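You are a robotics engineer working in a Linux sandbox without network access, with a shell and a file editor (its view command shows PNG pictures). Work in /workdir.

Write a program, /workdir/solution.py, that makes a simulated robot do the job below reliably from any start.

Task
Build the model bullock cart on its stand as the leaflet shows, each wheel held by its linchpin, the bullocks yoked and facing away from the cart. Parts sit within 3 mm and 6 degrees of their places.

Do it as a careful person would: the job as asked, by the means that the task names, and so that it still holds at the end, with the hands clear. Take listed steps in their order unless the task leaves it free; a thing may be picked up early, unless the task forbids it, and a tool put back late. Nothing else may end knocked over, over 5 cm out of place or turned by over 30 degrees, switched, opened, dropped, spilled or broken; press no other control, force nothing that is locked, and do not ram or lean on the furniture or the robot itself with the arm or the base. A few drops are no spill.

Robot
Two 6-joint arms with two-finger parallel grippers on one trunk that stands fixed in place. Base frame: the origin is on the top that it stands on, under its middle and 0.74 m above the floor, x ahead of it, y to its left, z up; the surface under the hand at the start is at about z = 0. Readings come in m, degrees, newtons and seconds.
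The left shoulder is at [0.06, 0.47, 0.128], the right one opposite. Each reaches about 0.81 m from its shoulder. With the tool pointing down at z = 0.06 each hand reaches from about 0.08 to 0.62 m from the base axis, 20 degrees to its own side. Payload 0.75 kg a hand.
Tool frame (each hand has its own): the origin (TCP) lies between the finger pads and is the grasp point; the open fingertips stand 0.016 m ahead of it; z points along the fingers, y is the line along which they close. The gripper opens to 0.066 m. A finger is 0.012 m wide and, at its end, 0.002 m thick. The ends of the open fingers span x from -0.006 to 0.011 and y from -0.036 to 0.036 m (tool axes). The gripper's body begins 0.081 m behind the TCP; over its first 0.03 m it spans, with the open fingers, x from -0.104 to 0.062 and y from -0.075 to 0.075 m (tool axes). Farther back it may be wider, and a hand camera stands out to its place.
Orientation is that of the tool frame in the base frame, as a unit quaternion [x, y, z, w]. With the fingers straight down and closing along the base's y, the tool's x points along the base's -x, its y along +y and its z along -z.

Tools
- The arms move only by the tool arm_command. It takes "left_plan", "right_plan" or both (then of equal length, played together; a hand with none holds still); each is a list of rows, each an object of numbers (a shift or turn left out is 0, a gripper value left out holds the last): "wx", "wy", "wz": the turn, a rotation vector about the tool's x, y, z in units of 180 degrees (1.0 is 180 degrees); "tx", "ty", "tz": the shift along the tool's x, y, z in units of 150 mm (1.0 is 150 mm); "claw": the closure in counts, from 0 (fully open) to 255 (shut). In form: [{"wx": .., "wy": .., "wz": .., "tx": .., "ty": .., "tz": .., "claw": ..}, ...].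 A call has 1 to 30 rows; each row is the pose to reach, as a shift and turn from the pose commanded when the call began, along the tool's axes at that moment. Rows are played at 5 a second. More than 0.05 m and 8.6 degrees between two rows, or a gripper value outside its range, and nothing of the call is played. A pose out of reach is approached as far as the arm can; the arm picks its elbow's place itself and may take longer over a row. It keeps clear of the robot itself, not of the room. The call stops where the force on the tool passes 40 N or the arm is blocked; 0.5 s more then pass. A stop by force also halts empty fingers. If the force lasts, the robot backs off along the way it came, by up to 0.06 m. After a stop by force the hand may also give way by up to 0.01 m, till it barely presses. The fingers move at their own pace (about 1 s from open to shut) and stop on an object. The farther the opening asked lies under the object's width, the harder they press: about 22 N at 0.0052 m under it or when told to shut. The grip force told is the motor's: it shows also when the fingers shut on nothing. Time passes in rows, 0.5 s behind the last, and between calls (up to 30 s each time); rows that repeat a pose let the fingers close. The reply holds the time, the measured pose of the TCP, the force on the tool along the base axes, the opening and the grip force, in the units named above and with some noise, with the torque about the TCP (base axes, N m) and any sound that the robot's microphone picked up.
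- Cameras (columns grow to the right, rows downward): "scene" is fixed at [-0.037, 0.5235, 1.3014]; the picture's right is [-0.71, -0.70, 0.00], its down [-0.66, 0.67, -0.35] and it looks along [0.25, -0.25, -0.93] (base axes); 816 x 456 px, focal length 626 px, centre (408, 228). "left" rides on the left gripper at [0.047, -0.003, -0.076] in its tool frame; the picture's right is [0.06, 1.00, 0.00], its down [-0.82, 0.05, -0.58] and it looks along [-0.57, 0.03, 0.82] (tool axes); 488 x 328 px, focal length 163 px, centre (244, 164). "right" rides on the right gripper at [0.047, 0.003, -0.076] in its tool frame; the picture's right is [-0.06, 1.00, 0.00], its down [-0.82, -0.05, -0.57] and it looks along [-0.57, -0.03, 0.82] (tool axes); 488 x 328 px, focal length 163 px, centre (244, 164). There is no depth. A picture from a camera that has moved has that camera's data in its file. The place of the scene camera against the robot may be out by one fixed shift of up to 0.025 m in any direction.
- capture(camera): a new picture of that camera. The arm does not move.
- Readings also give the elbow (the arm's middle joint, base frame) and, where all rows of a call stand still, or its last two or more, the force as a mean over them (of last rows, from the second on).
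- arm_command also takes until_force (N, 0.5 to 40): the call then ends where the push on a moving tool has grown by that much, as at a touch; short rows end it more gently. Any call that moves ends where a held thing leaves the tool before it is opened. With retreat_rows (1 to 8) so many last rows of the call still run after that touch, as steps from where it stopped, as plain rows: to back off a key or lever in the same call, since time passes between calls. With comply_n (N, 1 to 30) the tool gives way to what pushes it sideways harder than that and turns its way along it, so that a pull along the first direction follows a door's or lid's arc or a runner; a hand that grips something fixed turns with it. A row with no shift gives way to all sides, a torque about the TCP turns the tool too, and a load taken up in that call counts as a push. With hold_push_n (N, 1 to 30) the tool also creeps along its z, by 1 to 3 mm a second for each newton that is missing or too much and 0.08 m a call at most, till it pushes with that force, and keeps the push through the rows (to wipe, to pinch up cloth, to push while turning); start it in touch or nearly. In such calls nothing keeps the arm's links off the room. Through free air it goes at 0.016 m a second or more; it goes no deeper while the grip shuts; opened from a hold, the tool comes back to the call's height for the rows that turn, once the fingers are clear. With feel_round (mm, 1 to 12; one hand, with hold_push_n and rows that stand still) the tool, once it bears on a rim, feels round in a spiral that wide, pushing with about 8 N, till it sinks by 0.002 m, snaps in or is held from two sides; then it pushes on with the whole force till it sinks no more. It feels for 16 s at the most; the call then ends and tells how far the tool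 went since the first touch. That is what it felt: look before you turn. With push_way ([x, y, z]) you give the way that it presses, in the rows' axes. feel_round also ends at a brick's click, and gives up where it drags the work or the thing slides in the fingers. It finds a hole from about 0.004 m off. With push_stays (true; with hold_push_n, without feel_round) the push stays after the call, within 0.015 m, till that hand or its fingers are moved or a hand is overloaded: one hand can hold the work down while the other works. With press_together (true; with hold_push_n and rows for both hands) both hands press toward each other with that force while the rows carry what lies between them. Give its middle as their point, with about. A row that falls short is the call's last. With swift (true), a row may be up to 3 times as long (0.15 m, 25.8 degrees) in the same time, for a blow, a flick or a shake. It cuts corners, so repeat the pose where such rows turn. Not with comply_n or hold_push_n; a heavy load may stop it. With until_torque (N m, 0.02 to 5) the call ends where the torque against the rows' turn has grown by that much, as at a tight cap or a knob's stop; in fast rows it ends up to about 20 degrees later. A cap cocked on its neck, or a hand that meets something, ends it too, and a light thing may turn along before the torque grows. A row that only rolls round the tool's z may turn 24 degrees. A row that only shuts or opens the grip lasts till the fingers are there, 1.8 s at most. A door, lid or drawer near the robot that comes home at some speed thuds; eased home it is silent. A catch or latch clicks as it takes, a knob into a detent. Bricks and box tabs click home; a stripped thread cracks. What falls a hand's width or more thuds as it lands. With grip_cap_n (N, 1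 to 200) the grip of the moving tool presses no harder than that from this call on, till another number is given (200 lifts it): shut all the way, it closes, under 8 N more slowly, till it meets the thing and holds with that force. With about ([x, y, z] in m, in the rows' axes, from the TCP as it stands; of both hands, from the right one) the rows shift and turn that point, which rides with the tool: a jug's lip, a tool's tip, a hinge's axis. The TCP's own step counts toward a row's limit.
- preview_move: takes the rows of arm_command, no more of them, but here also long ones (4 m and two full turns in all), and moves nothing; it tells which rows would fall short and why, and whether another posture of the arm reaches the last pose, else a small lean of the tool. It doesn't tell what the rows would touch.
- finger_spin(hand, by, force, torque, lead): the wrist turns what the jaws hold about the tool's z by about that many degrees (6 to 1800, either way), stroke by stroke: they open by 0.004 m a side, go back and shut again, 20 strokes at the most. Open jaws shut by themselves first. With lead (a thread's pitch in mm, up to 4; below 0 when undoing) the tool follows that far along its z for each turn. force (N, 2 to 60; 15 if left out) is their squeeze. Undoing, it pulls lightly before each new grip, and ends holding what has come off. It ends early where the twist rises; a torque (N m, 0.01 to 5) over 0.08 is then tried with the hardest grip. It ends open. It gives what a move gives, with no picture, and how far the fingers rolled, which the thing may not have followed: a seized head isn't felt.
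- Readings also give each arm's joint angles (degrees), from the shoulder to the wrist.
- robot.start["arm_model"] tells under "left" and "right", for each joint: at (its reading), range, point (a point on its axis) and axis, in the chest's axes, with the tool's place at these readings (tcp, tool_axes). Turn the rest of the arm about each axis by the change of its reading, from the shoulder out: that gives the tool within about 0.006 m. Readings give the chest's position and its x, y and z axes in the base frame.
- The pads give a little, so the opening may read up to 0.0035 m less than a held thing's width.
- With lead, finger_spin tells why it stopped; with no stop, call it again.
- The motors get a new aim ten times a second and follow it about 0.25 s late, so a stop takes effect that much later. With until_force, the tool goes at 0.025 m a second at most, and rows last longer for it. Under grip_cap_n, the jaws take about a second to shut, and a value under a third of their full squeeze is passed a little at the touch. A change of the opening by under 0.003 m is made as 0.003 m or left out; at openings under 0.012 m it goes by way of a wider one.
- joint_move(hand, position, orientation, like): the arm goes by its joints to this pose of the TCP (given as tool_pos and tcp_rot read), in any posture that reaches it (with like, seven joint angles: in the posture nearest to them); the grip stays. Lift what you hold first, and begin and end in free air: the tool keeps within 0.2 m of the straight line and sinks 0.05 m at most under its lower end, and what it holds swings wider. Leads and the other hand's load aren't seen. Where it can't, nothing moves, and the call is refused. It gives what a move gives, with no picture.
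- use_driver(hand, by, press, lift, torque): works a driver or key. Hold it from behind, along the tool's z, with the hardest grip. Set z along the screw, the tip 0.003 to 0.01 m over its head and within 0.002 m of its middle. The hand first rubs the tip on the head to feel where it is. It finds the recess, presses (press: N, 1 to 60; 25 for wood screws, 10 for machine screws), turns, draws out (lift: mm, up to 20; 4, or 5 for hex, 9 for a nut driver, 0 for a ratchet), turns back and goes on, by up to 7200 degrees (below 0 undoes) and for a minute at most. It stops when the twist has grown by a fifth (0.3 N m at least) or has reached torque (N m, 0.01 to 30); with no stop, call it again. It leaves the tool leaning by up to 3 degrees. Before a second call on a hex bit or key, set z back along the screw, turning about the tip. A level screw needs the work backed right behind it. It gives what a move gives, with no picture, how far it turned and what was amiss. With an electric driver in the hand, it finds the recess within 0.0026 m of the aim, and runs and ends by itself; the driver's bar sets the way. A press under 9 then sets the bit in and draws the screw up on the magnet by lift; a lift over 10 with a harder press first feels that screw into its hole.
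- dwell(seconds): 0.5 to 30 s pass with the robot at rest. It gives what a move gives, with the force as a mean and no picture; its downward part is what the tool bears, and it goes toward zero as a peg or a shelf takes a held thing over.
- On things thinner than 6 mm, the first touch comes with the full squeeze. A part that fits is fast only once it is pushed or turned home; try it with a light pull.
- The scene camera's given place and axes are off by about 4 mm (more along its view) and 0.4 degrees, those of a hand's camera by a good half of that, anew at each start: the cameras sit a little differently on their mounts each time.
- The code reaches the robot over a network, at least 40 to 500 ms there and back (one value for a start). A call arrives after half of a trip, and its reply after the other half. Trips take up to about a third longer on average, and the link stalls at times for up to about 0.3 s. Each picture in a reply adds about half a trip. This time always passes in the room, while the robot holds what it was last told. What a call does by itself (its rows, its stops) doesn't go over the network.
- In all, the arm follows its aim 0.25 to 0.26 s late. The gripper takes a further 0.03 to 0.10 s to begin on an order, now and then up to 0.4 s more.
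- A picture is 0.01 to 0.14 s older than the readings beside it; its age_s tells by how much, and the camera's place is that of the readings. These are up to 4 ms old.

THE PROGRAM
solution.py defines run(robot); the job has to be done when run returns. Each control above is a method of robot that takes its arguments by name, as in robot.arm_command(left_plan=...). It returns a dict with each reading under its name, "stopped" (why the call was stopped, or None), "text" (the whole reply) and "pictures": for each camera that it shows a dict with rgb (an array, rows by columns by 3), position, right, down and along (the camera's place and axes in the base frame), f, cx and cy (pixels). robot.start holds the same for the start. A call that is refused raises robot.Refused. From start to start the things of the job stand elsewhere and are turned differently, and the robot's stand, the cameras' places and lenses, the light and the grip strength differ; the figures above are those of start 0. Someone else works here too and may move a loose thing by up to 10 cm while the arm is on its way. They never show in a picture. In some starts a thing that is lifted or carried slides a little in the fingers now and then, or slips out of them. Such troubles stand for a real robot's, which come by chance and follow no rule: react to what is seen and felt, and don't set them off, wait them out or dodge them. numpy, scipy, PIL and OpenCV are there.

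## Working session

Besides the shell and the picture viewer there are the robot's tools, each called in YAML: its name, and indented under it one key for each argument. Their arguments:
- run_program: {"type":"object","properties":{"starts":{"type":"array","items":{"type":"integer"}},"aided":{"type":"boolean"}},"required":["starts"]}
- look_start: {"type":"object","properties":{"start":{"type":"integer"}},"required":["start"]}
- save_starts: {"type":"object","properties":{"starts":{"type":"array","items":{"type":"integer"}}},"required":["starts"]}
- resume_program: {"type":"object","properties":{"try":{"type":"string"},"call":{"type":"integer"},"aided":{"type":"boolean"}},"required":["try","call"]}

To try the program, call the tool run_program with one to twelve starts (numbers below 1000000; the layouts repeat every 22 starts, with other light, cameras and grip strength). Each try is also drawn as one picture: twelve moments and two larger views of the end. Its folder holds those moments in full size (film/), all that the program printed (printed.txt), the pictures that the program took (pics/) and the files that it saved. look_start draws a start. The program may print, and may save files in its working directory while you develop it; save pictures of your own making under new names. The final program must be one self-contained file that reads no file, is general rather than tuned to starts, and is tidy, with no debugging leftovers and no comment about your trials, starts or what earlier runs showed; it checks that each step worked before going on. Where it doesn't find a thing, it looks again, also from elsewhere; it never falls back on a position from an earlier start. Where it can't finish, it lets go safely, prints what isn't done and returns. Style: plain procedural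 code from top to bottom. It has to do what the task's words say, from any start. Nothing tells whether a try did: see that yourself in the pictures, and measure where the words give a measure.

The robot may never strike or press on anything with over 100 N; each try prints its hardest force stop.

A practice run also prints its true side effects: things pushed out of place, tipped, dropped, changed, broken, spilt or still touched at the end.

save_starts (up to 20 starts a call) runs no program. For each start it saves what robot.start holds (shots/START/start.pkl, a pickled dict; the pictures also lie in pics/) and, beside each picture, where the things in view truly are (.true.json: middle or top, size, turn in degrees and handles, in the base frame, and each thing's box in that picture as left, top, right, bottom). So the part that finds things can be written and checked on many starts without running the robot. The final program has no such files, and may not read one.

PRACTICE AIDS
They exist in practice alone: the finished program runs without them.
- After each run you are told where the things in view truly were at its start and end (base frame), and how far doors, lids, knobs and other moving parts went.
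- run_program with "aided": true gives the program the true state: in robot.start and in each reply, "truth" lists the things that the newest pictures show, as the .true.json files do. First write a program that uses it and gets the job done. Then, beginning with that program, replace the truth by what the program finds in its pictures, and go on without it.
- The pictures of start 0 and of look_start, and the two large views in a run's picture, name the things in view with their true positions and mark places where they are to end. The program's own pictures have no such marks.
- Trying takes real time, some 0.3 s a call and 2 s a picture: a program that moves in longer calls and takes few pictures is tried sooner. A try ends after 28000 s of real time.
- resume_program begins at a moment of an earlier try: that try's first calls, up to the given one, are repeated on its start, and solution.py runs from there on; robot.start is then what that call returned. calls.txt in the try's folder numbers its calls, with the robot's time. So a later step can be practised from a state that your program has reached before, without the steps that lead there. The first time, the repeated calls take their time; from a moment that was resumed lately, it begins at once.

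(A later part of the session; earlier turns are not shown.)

```bash
cd /workdir; ls; wc -l src/*.py dev/*.py; cat solution.py; cat runs/014_start0/notes.txt | tail -80
```

```text
dev
pics
runs
shots
solution.py
src
start0
w
   185 src/p1_geometry.py
   115 src/p2_shapes.py
   197 src/p3_edges.py
   132 src/p4_filter.py
   233 src/p5_motion.py
   142 src/p6_looking.py
   210 src/p7_planning.py
   164 src/p8_actions.py
    25 dev/ba.py
    80 dev/ba2.py
     9 dev/c1.py
     6 dev/c2.py
    14 dev/c3.py
    18 dev/c4.py
    15 dev/c5.py
     8 dev/c6.py
    38 dev/cal.py
    71 dev/drv.py
    79 dev/harness.py
    35 dev/kin.py
    32 dev/lib.py
    14 dev/models.py
    55 dev/par.py
    18 dev/rect.py
    21 dev/t1.py
    13 dev/t2.py
    25 dev/t3.py
    24 dev/t4.py
    14 dev/t5.py
    17 dev/t6.py
     7 dev/t7.py
    17 dev/t8.py
    18 dev/t9.py
   132 dev/vis.py
  2183 total
import sys; sys.path.insert(0,'/workdir/dev')
from harness import *
def run(robot):
  try:
    robot=Rob(robot); set_up(robot); list_things()
    B=init_truth(robot,[dict(name='green peg doll',centre=[.182,.403,.021],yaw=0,tilt=0)]); calib(); checkpoint('calibrated')
    for p in world.parts:
        t=time.process_time(); build_in(p); say(p.name,p.done,p.tries,np.array(misfit(p))*U6[1:4],time.process_time()-t)
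        if p.parent in world.arms or (p.name=='bed' and not p.done): break
        if p.name=='bed': world.landmarks.append(p)
    for a in world.arms: park(a)
  finally: save()
[69]  pic30 r left wheel n50 s0.28 c0.61 x1 REJECT
[69]  pic30 r left wheel n161 s0.95 c0.82 x4 
[69] aim 4.25 [11.08  2.03  2.24]
[70] settle 0 1.29 [ 0.01 -0.03  0.16  0.22 -0.29  0.04] [ 1. -1.  1.  1. -1.  1.]
[71] settle 1 0.81 [ 0.06  0.08 -0.   -0.12  0.25 -0.07] [ 1. -1.  1.  1. -1.  1.]
[72] settle 2 0.87 [ 0.02 -0.01  0.13 -0.14  0.02 -0.21] [ 1. -1.  1.  1. -1.  1.]
[73]  pic31 l stand n98 s0.21 c0.77 x0 REJECT
[73]  pic31 l stand n101 s0.22 c0.76 x1 REJECT
[73]  pic31 l stand n124 s0.35 c0.74 x5 REJECT
[73]  pic31 l left wheel n128 s0.70 c0.45 x3 
[74]  pic32 r left wheel n103 s0.98 c0.95 x20 
[74] aim 3.35 [4.99 0.69 4.58]
[75] settle 0 3.15 [ 0.34  0.3  -0.45  0.04  0.14 -0.13] [ 1. -1.  1.  1. -1.  1.]
[76] settle 1 2.20 [-0.19 -0.14  0.49 -0.07 -0.3   0.1 ] [ 1. -1.  1.  1. -1.  1.]
[77] settle 2 1.88 [-0.16 -0.09  0.37 -0.   -0.17 -0.12] [ 1. -1.  1.  1. -1.  1.]
[78] settle 3 1.18 [-0.05 -0.09  0.35 -0.01 -0.15 -0.23] [ 1. -1.  1.  1. -1.  1.]
[79] settle 4 1.13 [-0.01  0.29 -0.34 -0.15  0.34  0.06] [ 1. -1.  1.  1. -1.  1.]
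[80] settle 5 1.06 [-0.05  0.05  0.1   0.09  0.07 -0.03] [ 1. -1.  1.  1. -1.  1.]
[81]  pic33 l stand n81 s0.18 c0.75 x1 REJECT
[81]  pic33 l stand n102 s0.23 c0.74 x1 REJECT
[81]  pic33 l stand n111 s0.24 c0.71 x1 REJECT
[81]  pic33 l left board n68 s0.50 c0.72 x0 REJECT
[81]  pic33 l left wheel n99 s0.69 c0.46 x2 
[82]  pic34 r left wheel not in view
[82]  pic34 r left wheel not in view
[82]  pic34 r left wheel not in view
[82] aim 1.28 [38.2   1.12  0.55]
[83] settle 0 0.97 [-0.05  0.27 -0.37 -0.14  0.31 -0.05] [ 1. -1.  1.  1. -1.  1.]
[84] settle 1 0.71 [ 0.06 -0.22  0.5   0.14 -0.3  -0.04] [ 1. -1.  1.  1. -1.  1.]
[85]  pic35 l stand n102 s0.25 c0.75 x1 REJECT
[85]  pic35 l stand n103 s0.25 c0.73 x1 REJECT
[85]  pic35 l stand n125 s0.29 c0.73 x0 REJECT
[85]  pic35 l left wheel n114 s0.77 c0.47 x4 
[86]  pic36 r left wheel not in view
[86]  pic36 r left wheel not in view
[86]  pic36 r left wheel not in view
[86] aim 1.07 [37.46  1.06  0.26]
[88]  pic37 l stand n107 s0.21 c0.75 x2 REJECT
[88]  pic37 l stand n127 s0.34 c0.75 x3 REJECT
[88]  pic37 l left board n77 s0.50 c0.75 x0 REJECT
[88]  pic37 l left wheel n129 s0.95 c0.46 x1 
[89]  pic38 r left wheel not in view
[89]  pic38 r left wheel not in view
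[89]  pic38 r left wheel not in view
[89] entered -0.07 12.03 1.64 hand [-10.4    0.22  -2.91   0.26  -1.94  -1.76]
[93]  pic39 l left wheel n101 s0.88 c0.44 x3 
[94]  pic40 r stand n143 s0.45 c0.85 x0 REJECT
[94]  pic40 r stand n152 s0.46 c0.85 x0 REJECT
[94]  pic40 r left wheel n103 s0.42 c0.20 x0 REJECT
[94]  pic40 r left wheel n94 s0.37 c0.21 x0 REJECT
[94]  pic40 r left wheel n91 s0.37 c0.71 x6 REJECT
[94] released [ 0.29 13.36  1.06]
[94] CHECKPOINT 94 left wheel
[96]  pic41 l left wheel n94 s0.49 c0.13 x0 REJECT
[96]  pic41 l left wheel n115 s0.50 c0.15 x5 REJECT
[96]  pic41 l left wheel n112 s0.65 c0.68 x7 
[97] plan left wheel left 1 24 0.47 0.64 0.64 0
[102]  pic42 l left wheel n62 s0.50 c0.43 x0 REJECT
[102]  pic42 l left wheel n115 s0.55 c0.38 x4 
[103] settle 0 5.82 [ 0.18 -0.95 -0.22 -0.    0.74 -0.35] [ 1.  1.  1. -1. -1.  1.]
[104] settle 1 0.47 [-0.07 -0.28  0.32  0.17 -0.39 -0.07] [ 1.  1.  1. -1. -1.  1.]
[105]  pic43 l right board n63 s0.36 c0.40 x0 REJECT
[105]  pic43 l left wheel n67 s0.59 c0.44 x0 
[106] settle 0 0.41 [ 0.04 -0.29  0.59 -0.28 -0.64  0.15] [ 1.  1.  1. -1. -1.  1.]
[107]  pic44 l left wheel n129 s0.66 c0.66 x0 
[107] at grip [ 1.08 -0.12  0.58 -0.46 -2.43 -0.04]
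[108] gap 7.20 8.00
[110]  pic45 l stand n110 s0.25 c0.88 x10 REJECT
[110]  pic45 l stand n172 s0.43 c1.00 x2 REJECT
[110]  pic45 l stand n169 s0.42 c1.00 x0 REJECT
[110]  pic45 l left wheel n85 s0.58 c0.47 x7 
[110] lifted [-5.12  5.95 -0.63 -1.74  1.75 -0.21] 7.40
[110] CHECKPOINT 110 left wheel
[110] seat left 0.25
[110] no clear way for the left arm
[110] CHECKPOINT 110 left wheel
[110] seat left 0.56
[110] no clear way for the left arm
[110] CHECKPOINT 110 left wheel
[110] left wheel False 3 [-8.11 12.39  9.4 ] 22.48
```

```bash
cd /workdir; cat src/p1_geometry.py src/p2_shapes.py
```

```text
import itertools
from types import SimpleNamespace as Record

import cv2
import numpy as np
from numpy.linalg import inv, norm
from scipy.spatial import cKDTree
from scipy.spatial.transform import Rotation

# ---------------------------------------------------------------- poses

MM, DEG = 1e-3, np.pi / 180
X, Y, Z = np.eye(3)


def frame(place=(0, 0, 0), axes=np.eye(3)):
    pose = np.eye(4)
    pose[:3, :3], pose[:3, 3] = axes, place
    return pose


def turn(axis, angle):
    return frame(axes=cv2.Rodrigues(np.asarray(axis, float) * angle)[0])


def from_twist(twist):
    return frame(twist[:3], cv2.Rodrigues(np.array(twist[3:], float))[0])


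def to_twist(pose):
    return np.r_[pose[:3, 3], Rotation.from_matrix(pose[:3, :3]).as_rotvec()]


def adjoint(pose):
    """Carries a twist from the pose's own axes into its parent's."""
    out = np.kron(np.eye(2), pose[:3, :3])
    out[:3, 3:] = np.cross(pose[:3, 3], pose[:3, :3].T).T
    return out


def apply(pose, points):
    return np.asarray(points) @ pose[:3, :3].T + pose[:3, 3]


def unit(vector):
    return vector / (norm(vector, axis=-1, keepdims=True) + 1e-12)


def spread(mm, degrees):
    """The covariance of a twist with these standard deviations."""
    return np.diag(np.r_[np.broadcast_to(mm, 3) * MM, np.broadcast_to(degrees, 3) * DEG] ** 2)


# ---------------------------------------------------------------- arm kinematics

SHOULDER = {"left": np.array([0.06, 0.47, 0.128]), "right": np.array([0.06, -0.47, 0.128])}
UPPER_ARM, FOREARM, HAND_LENGTH = np.array([0.06, 0, 0.3]), 0.3, 0.1997
FLANGE = turn(Y, np.pi / 2)[:3, :3]


def linkage(side, q):
    """The tool's pose, and a point on and the direction of each joint's axis."""
    axes, directions = np.eye(3), []
    points = [SHOULDER[side]]
    links = (0 * X, UPPER_ARM, FOREARM * X, 0 * X, 0 * X, HAND_LENGTH * X)
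    for angle, axis, link in zip(q, (Z, Y, Y, X, Y, X), links):
        directions.append(axes @ axis)
        axes = axes @ cv2.Rodrigues(axis * angle)[0]
        points.append(points[-1] + axes @ link)
    return frame(points[-1], axes @ FLANGE), np.array(points[:-1]), np.array(directions)


def tool_at(side, q):
    return linkage(side, q)[0]


def jacobian(side, q):
    """The tool's twist, in its own axes, for a turn of each joint."""
    tool, points, directions = linkage(side, q)
    axes = tool[:3, :3]
    return np.hstack([np.cross(directions, tool[:3, 3] - points) @ axes, directions @ axes]).T


def joints_at(side, tool):
    """Elbow-up joint angles for one tool pose or an array of them."""
    tx, ty, tz, place = (tool[..., :3, k] for k in range(4))
    wrist = place - HAND_LENGTH * tz - SHOULDER[side]
    far, upper = norm(wrist, axis=-1), norm(UPPER_ARM)
    rise = np.arcsin(wrist[..., 2] / far)
    at_shoulder = np.arccos(np.clip((upper**2 + far**2 - FOREARM**2) / (2 * upper * far), -1, 1))
    at_wrist = np.arccos(np.clip((FOREARM**2 + far**2 - upper**2) / (2 * FOREARM * far), -1, 1))
    waist, pitch = np.arctan2(wrist[..., 1], wrist[..., 0]), at_wrist - rise
    shoulder = np.arctan2(UPPER_ARM[2], UPPER_ARM[0]) - rise - at_shoulder
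    along = np.stack([np.cos(waist) * np.cos(pitch), np.sin(waist) * np.cos(pitch), -np.sin(pitch)], -1)
    across = np.stack([-np.sin(waist), np.cos(waist), 0 * waist], -1)
    roll = np.arctan2((across * tz).sum(-1), (np.cross(across, along) * tz).sum(-1))
    bend = np.arccos(np.clip((along * tz).sum(-1), -1, 1))
    spin = np.arctan2((along * ty).sum(-1), -(along * tx).sum(-1))
    return np.stack([waist, shoulder, pitch - shoulder, roll, bend, spin], -1)


# ---------------------------------------------------------------- convex solids
# A solid is given, in millimetres, as a stack of rings with equally many corners.


def box(x0, x1, y0, y1, z0, z1):
    return np.array([[(x0, y0, z), (x1, y0, z), (x1, y1, z), (x0, y1, z)] for z in (z0, z1)], float)


def lathe(outline, at=(0, 0, 0), axis=2, corners=20):
    """A round solid from (radius, height) pairs."""
    a = np.arange(corners) * 2 * np.pi / corners
    rings = np.array([np.c_[r * np.cos(a), r * np.sin(a), np.full(corners, h)] for r, h in outline])
    return np.roll(rings, axis + 1, -1) + at


def egg(at, radii, pitch=0):
    a = np.linspace(0.2, np.pi - 0.2, 8)
    ball = lathe(zip(np.sin(a), -np.cos(a)), axis=0, corners=14)
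    return apply(turn(Y, pitch * DEG), ball * radii) + at


def rod(start, end, start_radius, end_radius):
    way = np.subtract(end, start)
    axes = Rotation.align_vectors([way], [Z])[0].as_matrix()
    return apply(frame(start, axes), lathe([(start_radius, 0), (end_radius, norm(way))], corners=8))


def convex(rings):
    """The planes of a solid, and its edges with the normals of the faces at either side."""
    here = np.asarray(rings, float) * MM
    beside = np.roll(here, -1, 1)
    count, corners = here.shape[:2]
    middle = here.mean((0, 1))
    normals = np.vstack([np.cross(beside[1:] - here[:-1], here[1:] - beside[:-1]).reshape(-1, 3),
                         np.cross(here, beside).sum(1)[[0, -1]]])
    on_face = np.vstack([(here[1:] + here[:-1] + beside[1:] + beside[:-1]).reshape(-1, 3) / 4,
                         here.mean(1)[[0, -1]]])
    normals = unit(normals) * np.sign(((on_face - middle) * normals).sum(1))[:, None]
    sides = np.arange((count - 1) * corners).reshape(-1, corners)
    faces = np.vstack([np.full(corners, sides.size), sides, np.full(corners, sides.size + 1)])
    return Record(rings=here, normals=normals, offsets=(normals * on_face).sum(1),
                  middle=middle, radius=norm(here - middle, axis=2).max(),
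                  starts=np.vstack([here.reshape(-1, 3), here[:-1].reshape(-1, 3)]),
                  ends=np.vstack([beside.reshape(-1, 3), here[1:].reshape(-1, 3)]),
                  face_a=normals[np.r_[faces[:-1].ravel(), sides.ravel()]],
                  face_b=normals[np.r_[faces[1:].ravel(), np.roll(sides, 1, 1).ravel()]])


def surface_points(rings, spacing):
    """Points that cover the surface of a solid."""
    ends = [np.broadcast_to(rings[k].mean(0), rings[:1].shape) for k in (0, -1)]
    grid = np.vstack([ends[0], rings, ends[1]])
    grid = np.hstack([grid, grid[:, :1]])
    for _ in range(2):
        steps = np.ceil(norm(np.diff(grid, axis=0), axis=2).max(1) / spacing).astype(int)
        strips = [np.linspace(a, b, n, endpoint=False) for a, b, n in zip(grid, grid[1:], steps)]
        grid = np.vstack(strips + [grid[-1:]]).swapaxes(0, 1)
    points = grid.reshape(-1, 3)
    return points[np.unique(np.round(points / spacing * 1.3), axis=0, return_index=True)[1]]


SMOOTH, CREASE, HOLE = range(3)


def shape(*pieces):
    """A rigid shape from (paint, rings, holes...) pieces. One without paint only blocks the view."""
    solids, edges = [], []
    for paint, rings, *holes in pieces:
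        solid = convex(rings)
        solid.paint, solid.holes = paint, [convex(hole) for hole in holes]
        solids.append(solid)
        for body in [solid] + solid.holes:
            sharp = (body.face_a * body.face_b).sum(1) < 0.6
            kind = np.where(sharp, CREASE if body is solid else HOLE, SMOOTH)
            used = (sharp | (body is solid)) & bool(paint)
            columns = body.starts, body.ends, body.face_a, body.face_b, kind, np.full(len(kind), paint)
            edges.append([column[used] for column in columns])
    starts, ends, face_a, face_b, kind, paint = map(np.concatenate, zip(*edges))
    middles, radii = np.array([s.middle for s in solids]), np.array([s.radius for s in solids])
    corners = np.vstack([s.rings.reshape(-1, 3) for s in solids])
    middle = (corners.min(0) + corners.max(0)) / 2
    return Record(solids=solids, middles=middles, radii=radii, corners=corners, middle=middle,
                  radius=norm(corners - middle, axis=1).max(), starts=starts, ends=ends,
                  face_a=face_a, face_b=face_b, kind=kind, paint=paint)


# ---------------------------------------------------------------- shapes (millimetres)
# The stand's frame is the cart's: x points from the axle to the bullocks and y to the cart's left.

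SIDES = (1, -1)
AXLE_X, AXLE_Z, PIN_Y = -65, 58, 60
PEGS_X = (-88, -45)


def peg(x, radius, foot, top):
    return "brown", lathe([(radius, foot), (radius, top - 2), (radius - 1, top)], (x, 0, 0))


def spindle(side):
    outline = [(5, 34 * side), (5, 65 * side), (2.6, 70 * side)]
    return "steel", lathe(outline, (AXLE_X, 0, AXLE_Z), axis=1, corners=12)


STAND = shape(
    ("grey", box(-135, 135, -80, 80, 2, 16), *[box(41.4, 102.6, 20.4 * s, 43.6 * s, 8, 16) for s in SIDES]),
    ("black", box(-90, -30, -7.2, 7.2, 16, 50)),
    ("brown", box(-100, -20, -18, 18, 50, 68)),
    ("brown", box(-73, -57, -34, 34, 50, 67)),
    *[spindle(s) for s in SIDES], *[peg(x, 3.8, 68, 79.5) for x in PEGS_X])
BOARD = shape(("pine", box(-140, 140, -130, 130, 0, 14)))
LEAFLET = shape(("white", apply(turn(Y, 35.8 * DEG), box(-2, 0, -210, 210, 0, 326))))
WHEEL = shape(
    ("red", lathe([(40, -4), (40, 4)], corners=48), lathe([(33, -4), (33, 4)], corners=48)),
    ("", lathe([(32, -1.5), (32, 1.5)])),
    ("red", lathe([(10.4, -10), (10.4, 10)]), lathe([(5.4, -10), (5.4, 10)])))
PIN = shape(
    ("brass", lathe([(0.5, 0), (1.2, 2.5), (1.2, 12.5)])),
    ("brass", lathe([(2.8, 12.5), (2.8, 19.8)])),
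    ("brass", lathe([(2.9, 19.8), (5.9, 22.8), (5.9, 34), (2.7, 37)])))
DOLL = shape(
    ("green", lathe([(5, 0), (7, 1.7), (7, 24), (5.6, 30.8)])),
    ("skin", egg((0, 0, 34.4), (6.7, 6.7, 6.7), 90)),
    ("green", egg((0, 0, 37.2), (4.2, 6.6, 6.6), 90)))
YOKE = shape(
    ("orange", box(-6.5, 6.5, -50, 50, 0, 10), lathe([(3.9, 0), (3.9, 10)])),
    *[("orange", egg((0, 50.5 * s, 5), (5.5, 5.5, 5.5))) for s in SIDES])
BED = shape(
    ("yellow", box(-125, 0, -28, 28, 0, 12), *[box(-117.5, -32.5, 19 * s, 25 * s, 4, 12) for s in SIDES],
     *[lathe([(4.3, 0), (4.3, 12)], (x, 0, 0)) for x in PEGS_X], lathe([(7.5, 4), (7.5, 12)], (-14, 0, 0))),
    ("yellow", box(-1, 106, -6, 6, 0, 12)),
    peg(97.2, 3.3, 12, 26))
RAIL = shape(
    ("blue", box(-46, 46, -2.5, 2.5, 37, 43)),
    ("blue", box(-42, 42, -2.5, 2.5, 0, 13)),
    *[("blue", box(x - 2.5, x + 2.5, -2, 2, 13, 37)) for x in np.linspace(-38.2, 38.2, 7)])


def bullock(coat):
    pieces = [("green", box(-30, 30, -11, 11, 0, 10)),
              ("pink", egg((-7.7, 0, 52.3), (14.4, 12.8, 16))),
              (coat, egg((-3.8, 0, 52.3), (32.2, 12.7, 16.3))),
              (coat, egg((4.2, 0, 69.6), (7.9, 5.9, 8))),
              (coat, egg((24.4, 0, 59.8), (15, 7.6, 11.7), -20)),
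              (coat, egg((45.1, 0, 64.5), (11.8, 7.2, 7.8), 34))]
    for s in SIDES:
        pieces += [(coat, rod((x, 6 * s, 10), (x, 6 * s, 46), 2.7, 4.2)) for x in (-24, 17.2)]
        pieces += [(coat, egg((40, 9.6 * s, 66.4), (1.6, 3.6, 2.5))),
                   ("orange", rod((41, 4 * s, 68), (41.4, 8 * s, 78), 2.2, 1.8)),
                   ("orange", rod((41.4, 8 * s, 78), (41.5, 8 * s, 86), 1.8, 1))]
    return shape(*pieces)


# The hand, in the tool's frame. The middle of a fingertip's edge is at TIP.
TIP = np.array([3.7, 0, 15.7])


def finger_ring(z, outer=None):
    back = TIP[2] - z
    near, far, inner, outer = -1.4 - 0.36 * back, 8.9 + 0.19 * back, 0.1 * back - 0.1, outer or 0.8 + 0.48 * back
    return [(near, inner, z), (far, inner, z), (far, outer, z), (near, outer, z)]


FINGER_END = np.array([finger_ring(TIP[2]), finger_ring(-25)])
FINGER_ROOT = [np.array([finger_ring(-25), finger_ring(-42, 25), finger_ring(-58, 25)]),
               lathe([(10, 7.3), (10, 26.5)], (16, 0, -50.5), axis=1, corners=12), box(-19, 18.5, 7.6, 26, -81, -57)]
PALM = [box(-25, 20, -78, 78, -103, -74), box(-105, -25, -22, 22, -135, -88), box(-32, 32, -32, 32, -200, -103)]
CAMERA_BOX = box(20, 60, -12, 12, -111, -74)


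def hand_shape(gap):
    pieces = [("black", FINGER_END)] + [("", rings) for rings in FINGER_ROOT]
    fingers = [(paint, (rings + Y * gap / 2 / MM) * (1, s, 1)) for s in SIDES for paint, rings in pieces]
    return shape(*fingers, *[("", rings) for rings in PALM])


def balls(solids, spacing, radius):
    """Balls (x, y, z, radius) in metres that cover some solids."""
    points = np.vstack([surface_points(rings, spacing) for rings in solids])
    return np.c_[points, np.full(len(points), radius)] * MM


FINGER_BALLS = np.vstack([balls([np.array([finger_ring(TIP[2]), finger_ring(0)])], 3, 0),
                          balls([np.array([finger_ring(0), finger_ring(-25)])], 5, 1.5), balls(FINGER_ROOT, 12, 5)])
PALM_BALLS = balls(PALM + [CAMERA_BOX], 20, 10)
BASE_BALLS = balls([lathe([(105, 0), (105, 8)]), lathe([(85, 8), (85, 95)]), lathe([(50, 95), (50, 180)])], 7, 0)


def hand_balls(gap):
    finger = FINGER_BALLS + (0, gap / 2, 0, 0)
    return np.vstack([finger, finger * (1, -1, 1, 1), PALM_BALLS])


def skin(form):
    """Balls that cover a shape, closer together on its small solids and along its sharp edges."""
    sharp = form.kind == CREASE
    lines = [np.linspace(a, b, int(norm(a - b) / (2 * MM)), endpoint=False)
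             for a, b in zip(form.starts[sharp], form.ends[sharp])]
    faces = [balls([solid.rings / MM], np.clip(solid.radius / MM / 12, 2.5, 7), 0) for solid in form.solids]
    return np.vstack(faces + [np.c_[line, np.zeros(len(line))] for line in lines])
```

```bash
cd /workdir; cat src/p3_edges.py src/p4_filter.py
```

```text
# ---------------------------------------------------------------- fitting a shape to a picture
# In this part a "pose" is that of a shape in the camera's frame.

# Hue (degrees), saturation and brightness between which a pixel shows a paint.
PAINTS = {
    "red": ((-14, 9), (0.5, 2), (0.12, 2)),
    "orange": ((8, 31), (0.55, 2), (0.3, 2)),
    "brass": ((24, 52), (0.6, 2), (0.2, 2)),
    "yellow": ((43, 68), (0.42, 2), (0.25, 2)),
    "green": ((95, 165), (0.28, 2), (0.06, 2)),
    "blue": ((205, 250), (0.3, 2), (0.1, 2)),
    "pink": ((-45, -12), (0.3, 2), (0.2, 2)),
    "pine": ((31, 60), (0.12, 0.56), (0.35, 2)),
    "white": ((-999, 999), (-1, 0.2), (0.4, 2)),
    "grey": ((-999, 999), (-1, 0.17), (0.2, 0.92)),
    "black": ((-999, 999), (-1, 0.45), (-1, 0.4)),
}


def likeness(picture, paint):
    """For each pixel, how well its colour suits the paint, from 0 to 1."""
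    if paint not in picture.paints:
        hue, saturation, value = cv2.split(cv2.cvtColor(picture.rgb / 255, cv2.COLOR_RGB2HSV))
        like = np.ones_like(hue)
        for level, (low, high), soft in zip(((hue + 80) % 360 - 80, saturation, value),
                                            PAINTS.get(paint, ()), (5, 0.1, 0.1)):
            like *= np.clip(0.5 + np.minimum(level - low, high - level) / soft, 0, 1)
        picture.paints[paint] = like
    return picture.paints[paint]


def pixels(picture, points):
    return points[..., :2] / np.maximum(points[..., 2:], 1e-3) * picture.f + picture.centre


def in_frame(picture, uv, border=3):
    return ((uv > border) & (uv < np.array(picture.rgb.shape[1::-1]) - border)).all(-1)


def read_at(image, uv):
    return cv2.remap(image, uv.astype(np.float32), None, cv2.INTER_LINEAR, borderMode=cv2.BORDER_REPLICATE)


def crossing(solid, eye, rays, grown):
    """Where rays enter and leave a solid, as fractions of their length."""
    slope = rays @ solid.normals.T + 1e-13
    at = (solid.offsets + grown - solid.normals @ eye) / slope
    return np.where(slope < 0, at, -9).max(1), np.where(slope > 0, at, 9).min(1)


def hidden(form, pose, points, halo=0.0):
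    """Which points lie behind a shape, or within an angle of its outline."""
    eye, rays = -pose[:3, 3] @ pose[:3, :3], points @ pose[:3, :3]
    length, middles = norm(rays, axis=1), form.middles - eye
    distance, ahead = norm(middles, axis=1), unit(rays) @ middles.T
    grown = distance * halo if halo else np.full(len(distance), -0.15 * MM)
    nearest = np.clip(ahead, 0, length[:, None])
    close = distance**2 - 2 * nearest * ahead + nearest**2 < (form.radii + 2 * abs(grown)) ** 2
    behind = np.zeros(len(points), bool)
    for k in np.flatnonzero(close.any(0)):
        solid, i = form.solids[k], np.flatnonzero(close[:, k] & ~behind)
        enter, leave = crossing(solid, eye, rays[i], grown[k])
        leave = np.minimum(leave, 1 - (0.2 * MM + 3 * max(grown[k], 0)) / length[i])
        hit = (enter < leave) & (leave > 0)
        for hole in solid.holes:
            opens, closes = crossing(hole, eye, rays[i], abs(grown[k]) + 0.01 * MM)
            hit &= (opens > enter) | (closes < leave)
        behind[i[hit]] = True
    return behind


def outline(picture, form, pose, blockers, step=2.5):
    """Points, some pixels apart, along the edges of a shape that the camera sees."""
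    to_eye = -pose[:3, 3] @ pose[:3, :3] - form.starts
    seen_a, seen_b = (to_eye * form.face_a).sum(1) > 0, (to_eye * form.face_b).sum(1) > 0
    rim = (seen_a != seen_b) & (form.kind != HOLE)
    starts, ends = apply(pose, form.starts), apply(pose, form.ends)
    edge = np.flatnonzero((rim | (form.kind == HOLE) | (form.kind == CREASE) & seen_a)
                          & (np.maximum(starts[:, 2], ends[:, 2]) > 0.02))
    a, b = starts[edge], ends[edge]
    cut = a + (b - a) * ((0.02 - a[:, 2:]) / (b[:, 2:] - a[:, 2:] + 1e-12))
    a, b = np.where(a[:, 2:] < 0.02, cut, a), np.where(b[:, 2:] < 0.02, cut, b)
    run = pixels(picture, b) - pixels(picture, a)
    marks = np.r_[0, np.cumsum(norm(run, axis=1))]
    along = np.arange(step / 2, marks[-1], step)
    i = np.searchsorted(marks, along) - 1
    part = ((along - marks[i]) / (marks[i + 1] - marks[i]))[:, None]
    points = a[i] + (b - a)[i] * part * a[i, 2:] / (part * a[i, 2:] + (1 - part) * b[i, 2:])
    keep = np.flatnonzero(in_frame(picture, pixels(picture, points)))
    keep = keep[~hidden(form, pose, points[keep])]
    for other, where in blockers:
        keep = keep[~hidden(other, where, points[keep], 1.5 / picture.f)]
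    points, edge, normal = points[keep], edge[i[keep]], unit(run[i[keep]])[:, ::-1] * (1, -1)
    slope = np.c_[normal, -(normal * points[:, :2]).sum(1) / points[:, 2]] * picture.f / points[:, 2:]
    slope = slope @ pose[:3, :3]
    outward = np.where((slope * (form.face_a + form.face_b)[edge]).sum(1) < 0, -1, 1)[:, None]
    slope = np.c_[slope, np.cross(apply(inv(pose), points), slope)] * outward
    return Record(points=points, uv=pixels(picture, points), normal=normal * outward, slope=slope,
                  rim=rim[edge], paint=form.paint[edge], edge=edge)


def across(edges, offsets, aside=0.0):
    """Pixel positions on lines across the edges."""
    start = edges.uv + aside * edges.normal[:, ::-1] * (1, -1)
    return start[:, None] + np.asarray(offsets)[:, None] * edges.normal[:, None]


def painted(picture, edges, offsets):
    """How well the pixels across each edge suit that edge's paint."""
    uv = across(edges, offsets)
    like = np.zeros(uv.shape[:2])
    for paint in set(edges.paint):
        like[edges.paint == paint] = read_at(likeness(picture, paint), uv[edges.paint == paint])
    return like


def contrast(picture, edges, reach, step):
    """Offsets across the edges, and the colour change per pixel at each."""
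    offsets, lag = np.arange(-reach - 1, reach + 1.01, step), round(1 / step)
    light = sum(read_at(picture.light, across(edges, offsets, aside)) for aside in (-1, 0, 1)) / 3
    levels = 116 * (light.mean(1, keepdims=True) + 0.004) ** -0.55
    return (offsets[lag:] + offsets[:-lag]) / 2, norm((light[:, lag:] - light[:, :-lag]) * levels, axis=2)


def rough_fit(picture, form, pose, doubt, blockers):
    """The pose within the doubt whose edges lie best on the picture's, by a shrinking random search."""
    edges = outline(picture, form, pose, blockers, 2.5 if form.radius < 0.03 else 5)
    if len(edges.uv) < 8:
        return pose
    root = np.linalg.cholesky(doubt + 1e-14 * np.eye(6))
    slope = edges.slope @ root
    wide = min(np.percentile(norm(slope, axis=1), 90), 10)
    offsets, change = contrast(picture, edges, int(3 * wide) + 3, 1)
    merit = np.minimum(change / 14, 1) * (change >= 0.9 * cv2.dilate(change, np.ones((1, 3))))
    inside, outside = painted(picture, edges, offsets - 1.5), painted(picture, edges, offsets + 1.5)
    merit *= np.where(edges.rim[:, None], 0.45 + 0.4 * inside + 0.15 * inside * (1 - outside), 0.6)
    chance = np.random.default_rng(0)
    tries = chance.normal(size=(1200, 6)) * 1.2
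    tries[0] = 0
    for blur in np.geomspace(max(wide / 2, 1.3), 0.9, 5):
        table = (merit[:, :, None] * np.exp(-0.5 * ((offsets[:, None] - offsets) / blur) ** 2)).max(1)
        table[:, [0, -1]] = 0
        column = np.clip(np.rint(tries @ slope.T - offsets[0]).astype(int), 0, len(offsets) - 1)
        score = 80 * table[np.arange(len(table)), column].mean(1) - 0.5 * (tries**2).sum(1)
        best = tries[np.argsort(-score)[:20]]
        jitter = chance.normal(size=(800, 6)) * chance.uniform(0.1, 1, (800, 1)) * blur / max(wide, 1.5)
        tries = np.vstack([best, np.repeat(best, 40, 0) + jitter])
    return pose @ from_twist(root @ best[0])


def match_edges(picture, edges, reach):
    """For each edge point, how far off the picture's edge is and how far that can be trusted."""
    offsets, change = contrast(picture, edges, reach, 0.25)
    before, here, after = change[:, :-2], change[:, 1:-1], change[:, 2:]
    merit = ((here >= before) & (here > after)) * np.minimum(here, 25) ** 0.7
    merit *= np.exp(-((offsets[1:-1] / reach) ** 2))
    at = np.arange(len(merit)), merit.argmax(1)
    bend = np.minimum(before[at] - 2 * here[at] + after[at], -1e-6)
    trust = np.clip((here[at] - 3) / 9, 0, 1) * (merit[at] > 0)
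    return offsets[1:-1][at[1]] + 0.125 * (before[at] - after[at]) / bend, trust


def crowded(edges):
    """Edge points with a second edge so close beside them that the two blur into one."""
    i, j = cKDTree(edges.uv).query_pairs(3, output_type="ndarray").T
    apart = abs(((edges.uv[i] - edges.uv[j]) * edges.normal[i]).sum(1))
    twin = (abs((edges.normal[i] * edges.normal[j]).sum(1)) > 0.93) & (apart > 0.5) & (apart < 2.3)
    return np.isin(np.arange(len(edges.uv)), np.r_[i[twin], j[twin]])


def fine_fit(picture, form, pose, expected, doubt, blockers):
    """Least-squares fit of the edges: the pose, its normal equations and how well it is borne out."""
    prior = np.diag(np.full(7, 1 / 0.25**2))
    prior[:6, :6] = inv(doubt + 1e-14 * np.eye(6))
    for reach in (3.5, 2.2, 1.5):
        edges = outline(picture, form, pose, blockers, 1.5 if form.radius < 0.03 else 2.5)
        if len(edges.uv) < 12:
            return None
        error, trust = match_edges(picture, edges, reach)
        base = trust * np.where(crowded(edges), 0.3, 2)
        # The seventh unknown is how much fatter the outline looks than it is.
        slope, step = np.c_[edges.slope, edges.rim], np.zeros(7)
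        pull = prior @ np.r_[to_twist(inv(expected) @ pose), 0]
        for scale in np.array([2, 1.4, 1, 1]) * reach / 3.2:
            weighted = slope.T * base / (1 + ((error - slope @ step) / scale) ** 2) ** 2
            step = np.linalg.solve(weighted @ slope + prior, weighted @ error - pull)
        anchor, pose = pose, pose @ from_twist(step[:6])
    matrix, vector = weighted @ slope, weighted @ error
    share = matrix[:6, 6] / (matrix[6, 6] + prior[6, 6])
    edges.good = (trust > 0.25) & (abs(error - slope @ step) < 0.8)
    shown = edges.rim if edges.rim.any() else ~edges.rim
    return Record(pose=pose, anchor=anchor, edges=edges, count=int(edges.good.sum()),
                  matrix=matrix[:6, :6] - np.outer(share, matrix[6, :6]), vector=vector[:6] - share * vector[6],
                  support=edges.good[shown].mean(),
                  colour=painted(picture, edges, (-2.5, -1.5)).max(1)[shown].mean())


# ---------------------------------------------------------------- what is where
# One Kalman filter holds the pose of every body (hands, cameras, things) and the errors of the
# joint readings. A body's pose is kept in the frame of its parent: a hand, the stand or none.

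world = Record()
WOBBLE = spread(0.3, 0.12)


class Body(Record):
    """A record that equals only itself."""
    __eq__, __hash__ = object.__eq__, object.__hash__


def new_states(doubt):
    size = len(world.doubt)
    world.doubt = np.pad(world.doubt, (0, 6))
    world.doubt[size:, size:] = doubt
    return slice(size, size + 6)


def new_body(name, form, pose, doubt, parent=None):
    body = Body(name=name, form=form, pose=pose, parent=parent, slot=new_states(doubt), side=None, known=True)
    world.bodies.append(body)
    return body


def locate(body):
    """A body's pose in the base frame, and its twist per unit of each state of the filter."""
    above, slope = locate(body.parent) if body.parent else (frame(), np.zeros((6, len(world.doubt))))
    if body.side:
        above = tool_at(body.side, body.joints + body.offsets)
        slope[:, body.offset_slot] = jacobian(body.side, body.joints + body.offsets)
    slope = adjoint(inv(body.pose)) @ slope
    slope[:, body.slot] += np.eye(6)
    return above @ body.pose, slope


def place_of(body):
    return locate(body)[0]


def relative(base, body):
    """As locate, but in the frame of another body."""
    (base_pose, base_slope), (pose, slope) = locate(base), locate(body)
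    pose = inv(base_pose) @ pose
    return pose, slope - adjoint(inv(pose)) @ base_slope


def shift_states(change):
    for body in world.bodies:
        body.pose = body.pose @ from_twist(change[body.slot])
        if body.side:
            body.offsets = body.offsets + change[body.offset_slot]


def blend(measure, matrix, vector):
    """Takes in normal equations for a twist; measure() gives that twist and its slope."""
    done = np.zeros(len(world.doubt))
    for _ in range(3):
        twist, slope = measure()
        gain = world.doubt @ slope.T @ inv(np.eye(6) + matrix @ slope @ world.doubt @ slope.T)
        change = gain @ (vector + matrix @ (slope @ done - twist))
        shift_states(change - done)
        done = change
    doubt = world.doubt - gain @ matrix @ slope @ world.doubt
    world.doubt = (doubt + doubt.T) / 2


def loosen(body, doubt, about=None):
    """Adds doubt, given in the frame about (else the body's own), to the pose of a body."""
    carry = np.eye(6) if about is None else adjoint(inv(place_of(body)) @ about)
    world.doubt[body.slot, body.slot] += carry @ doubt @ carry.T


def attach(body, parent):
    """Makes a body, where it is now, ride with a new parent."""
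    body.pose, slope = relative(parent, body) if parent else locate(body)
    body.parent = parent
    carry = np.eye(len(world.doubt))
    carry[body.slot] = slope
    world.doubt = carry @ world.doubt @ carry.T


def set_joints(arm, joints):
    """New readings. The part of their error that depends on the posture fades into a new one."""
    kept = np.exp(-abs(joints - arm.joints).sum() / 1.0 - 0.01)
    arm.joints, arm.pose = joints, from_twist(kept * to_twist(arm.pose))
    world.doubt[arm.slot] *= kept
    world.doubt[:, arm.slot] *= kept
    world.doubt[arm.slot, arm.slot] += (1 - kept**2) * WOBBLE


def take_fit(picture, body, fit):
    """Takes a fit into the filter, trusting it no further than the model and the lens allow."""
    middle = fit.edges.points.mean(0)
    distance = norm(middle) / MM
    sight = frame(middle, Rotation.align_vectors([middle], [Z])[0].as_matrix())
    carry = adjoint(inv(fit.anchor) @ sight)
    floor = carry @ spread(distance * np.array([6e-4, 6e-4, 2e-3]), 0.08) @ carry.T
    weight = 1 / (1 + fit.count / 300)
    soften = inv(np.eye(6) + weight * fit.matrix @ floor) * weight

    def measure():
        pose, slope = relative(picture.arm.camera, body)
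        return to_twist(inv(fit.anchor) @ pose), slope

    blend(measure, soften @ fit.matrix, soften @ fit.vector)


def blockers_in(picture, but):
    """The shapes, with their poses in the camera's frame, that may hide the body but."""
    view = inv(place_of(picture.arm.camera))
    return [(body.form, view @ place_of(body)) for body in world.bodies
            if body.form and body.known and body is not but]


def fit_body(picture, body):
    """Fits a body near where the filter expects it."""
    expected, slope = relative(picture.arm.camera, body)
    doubt, blockers = slope @ world.doubt @ slope.T, blockers_in(picture, body)
    edges, pose = outline(picture, body.form, expected, blockers, 3), expected
    if len(edges.uv) < 10:
        return None
    if ((edges.slope @ doubt) * edges.slope).sum(1).max() > 1.0:
        pose = rough_fit(picture, body.form, pose, doubt, blockers)
    fit = fine_fit(picture, body.form, pose, expected, doubt, blockers)
    if fit:
        off = to_twist(inv(expected) @ fit.pose)
        fit.surprise = off @ np.linalg.solve(doubt + spread(0.1, 0.05), off)
    return fit
```

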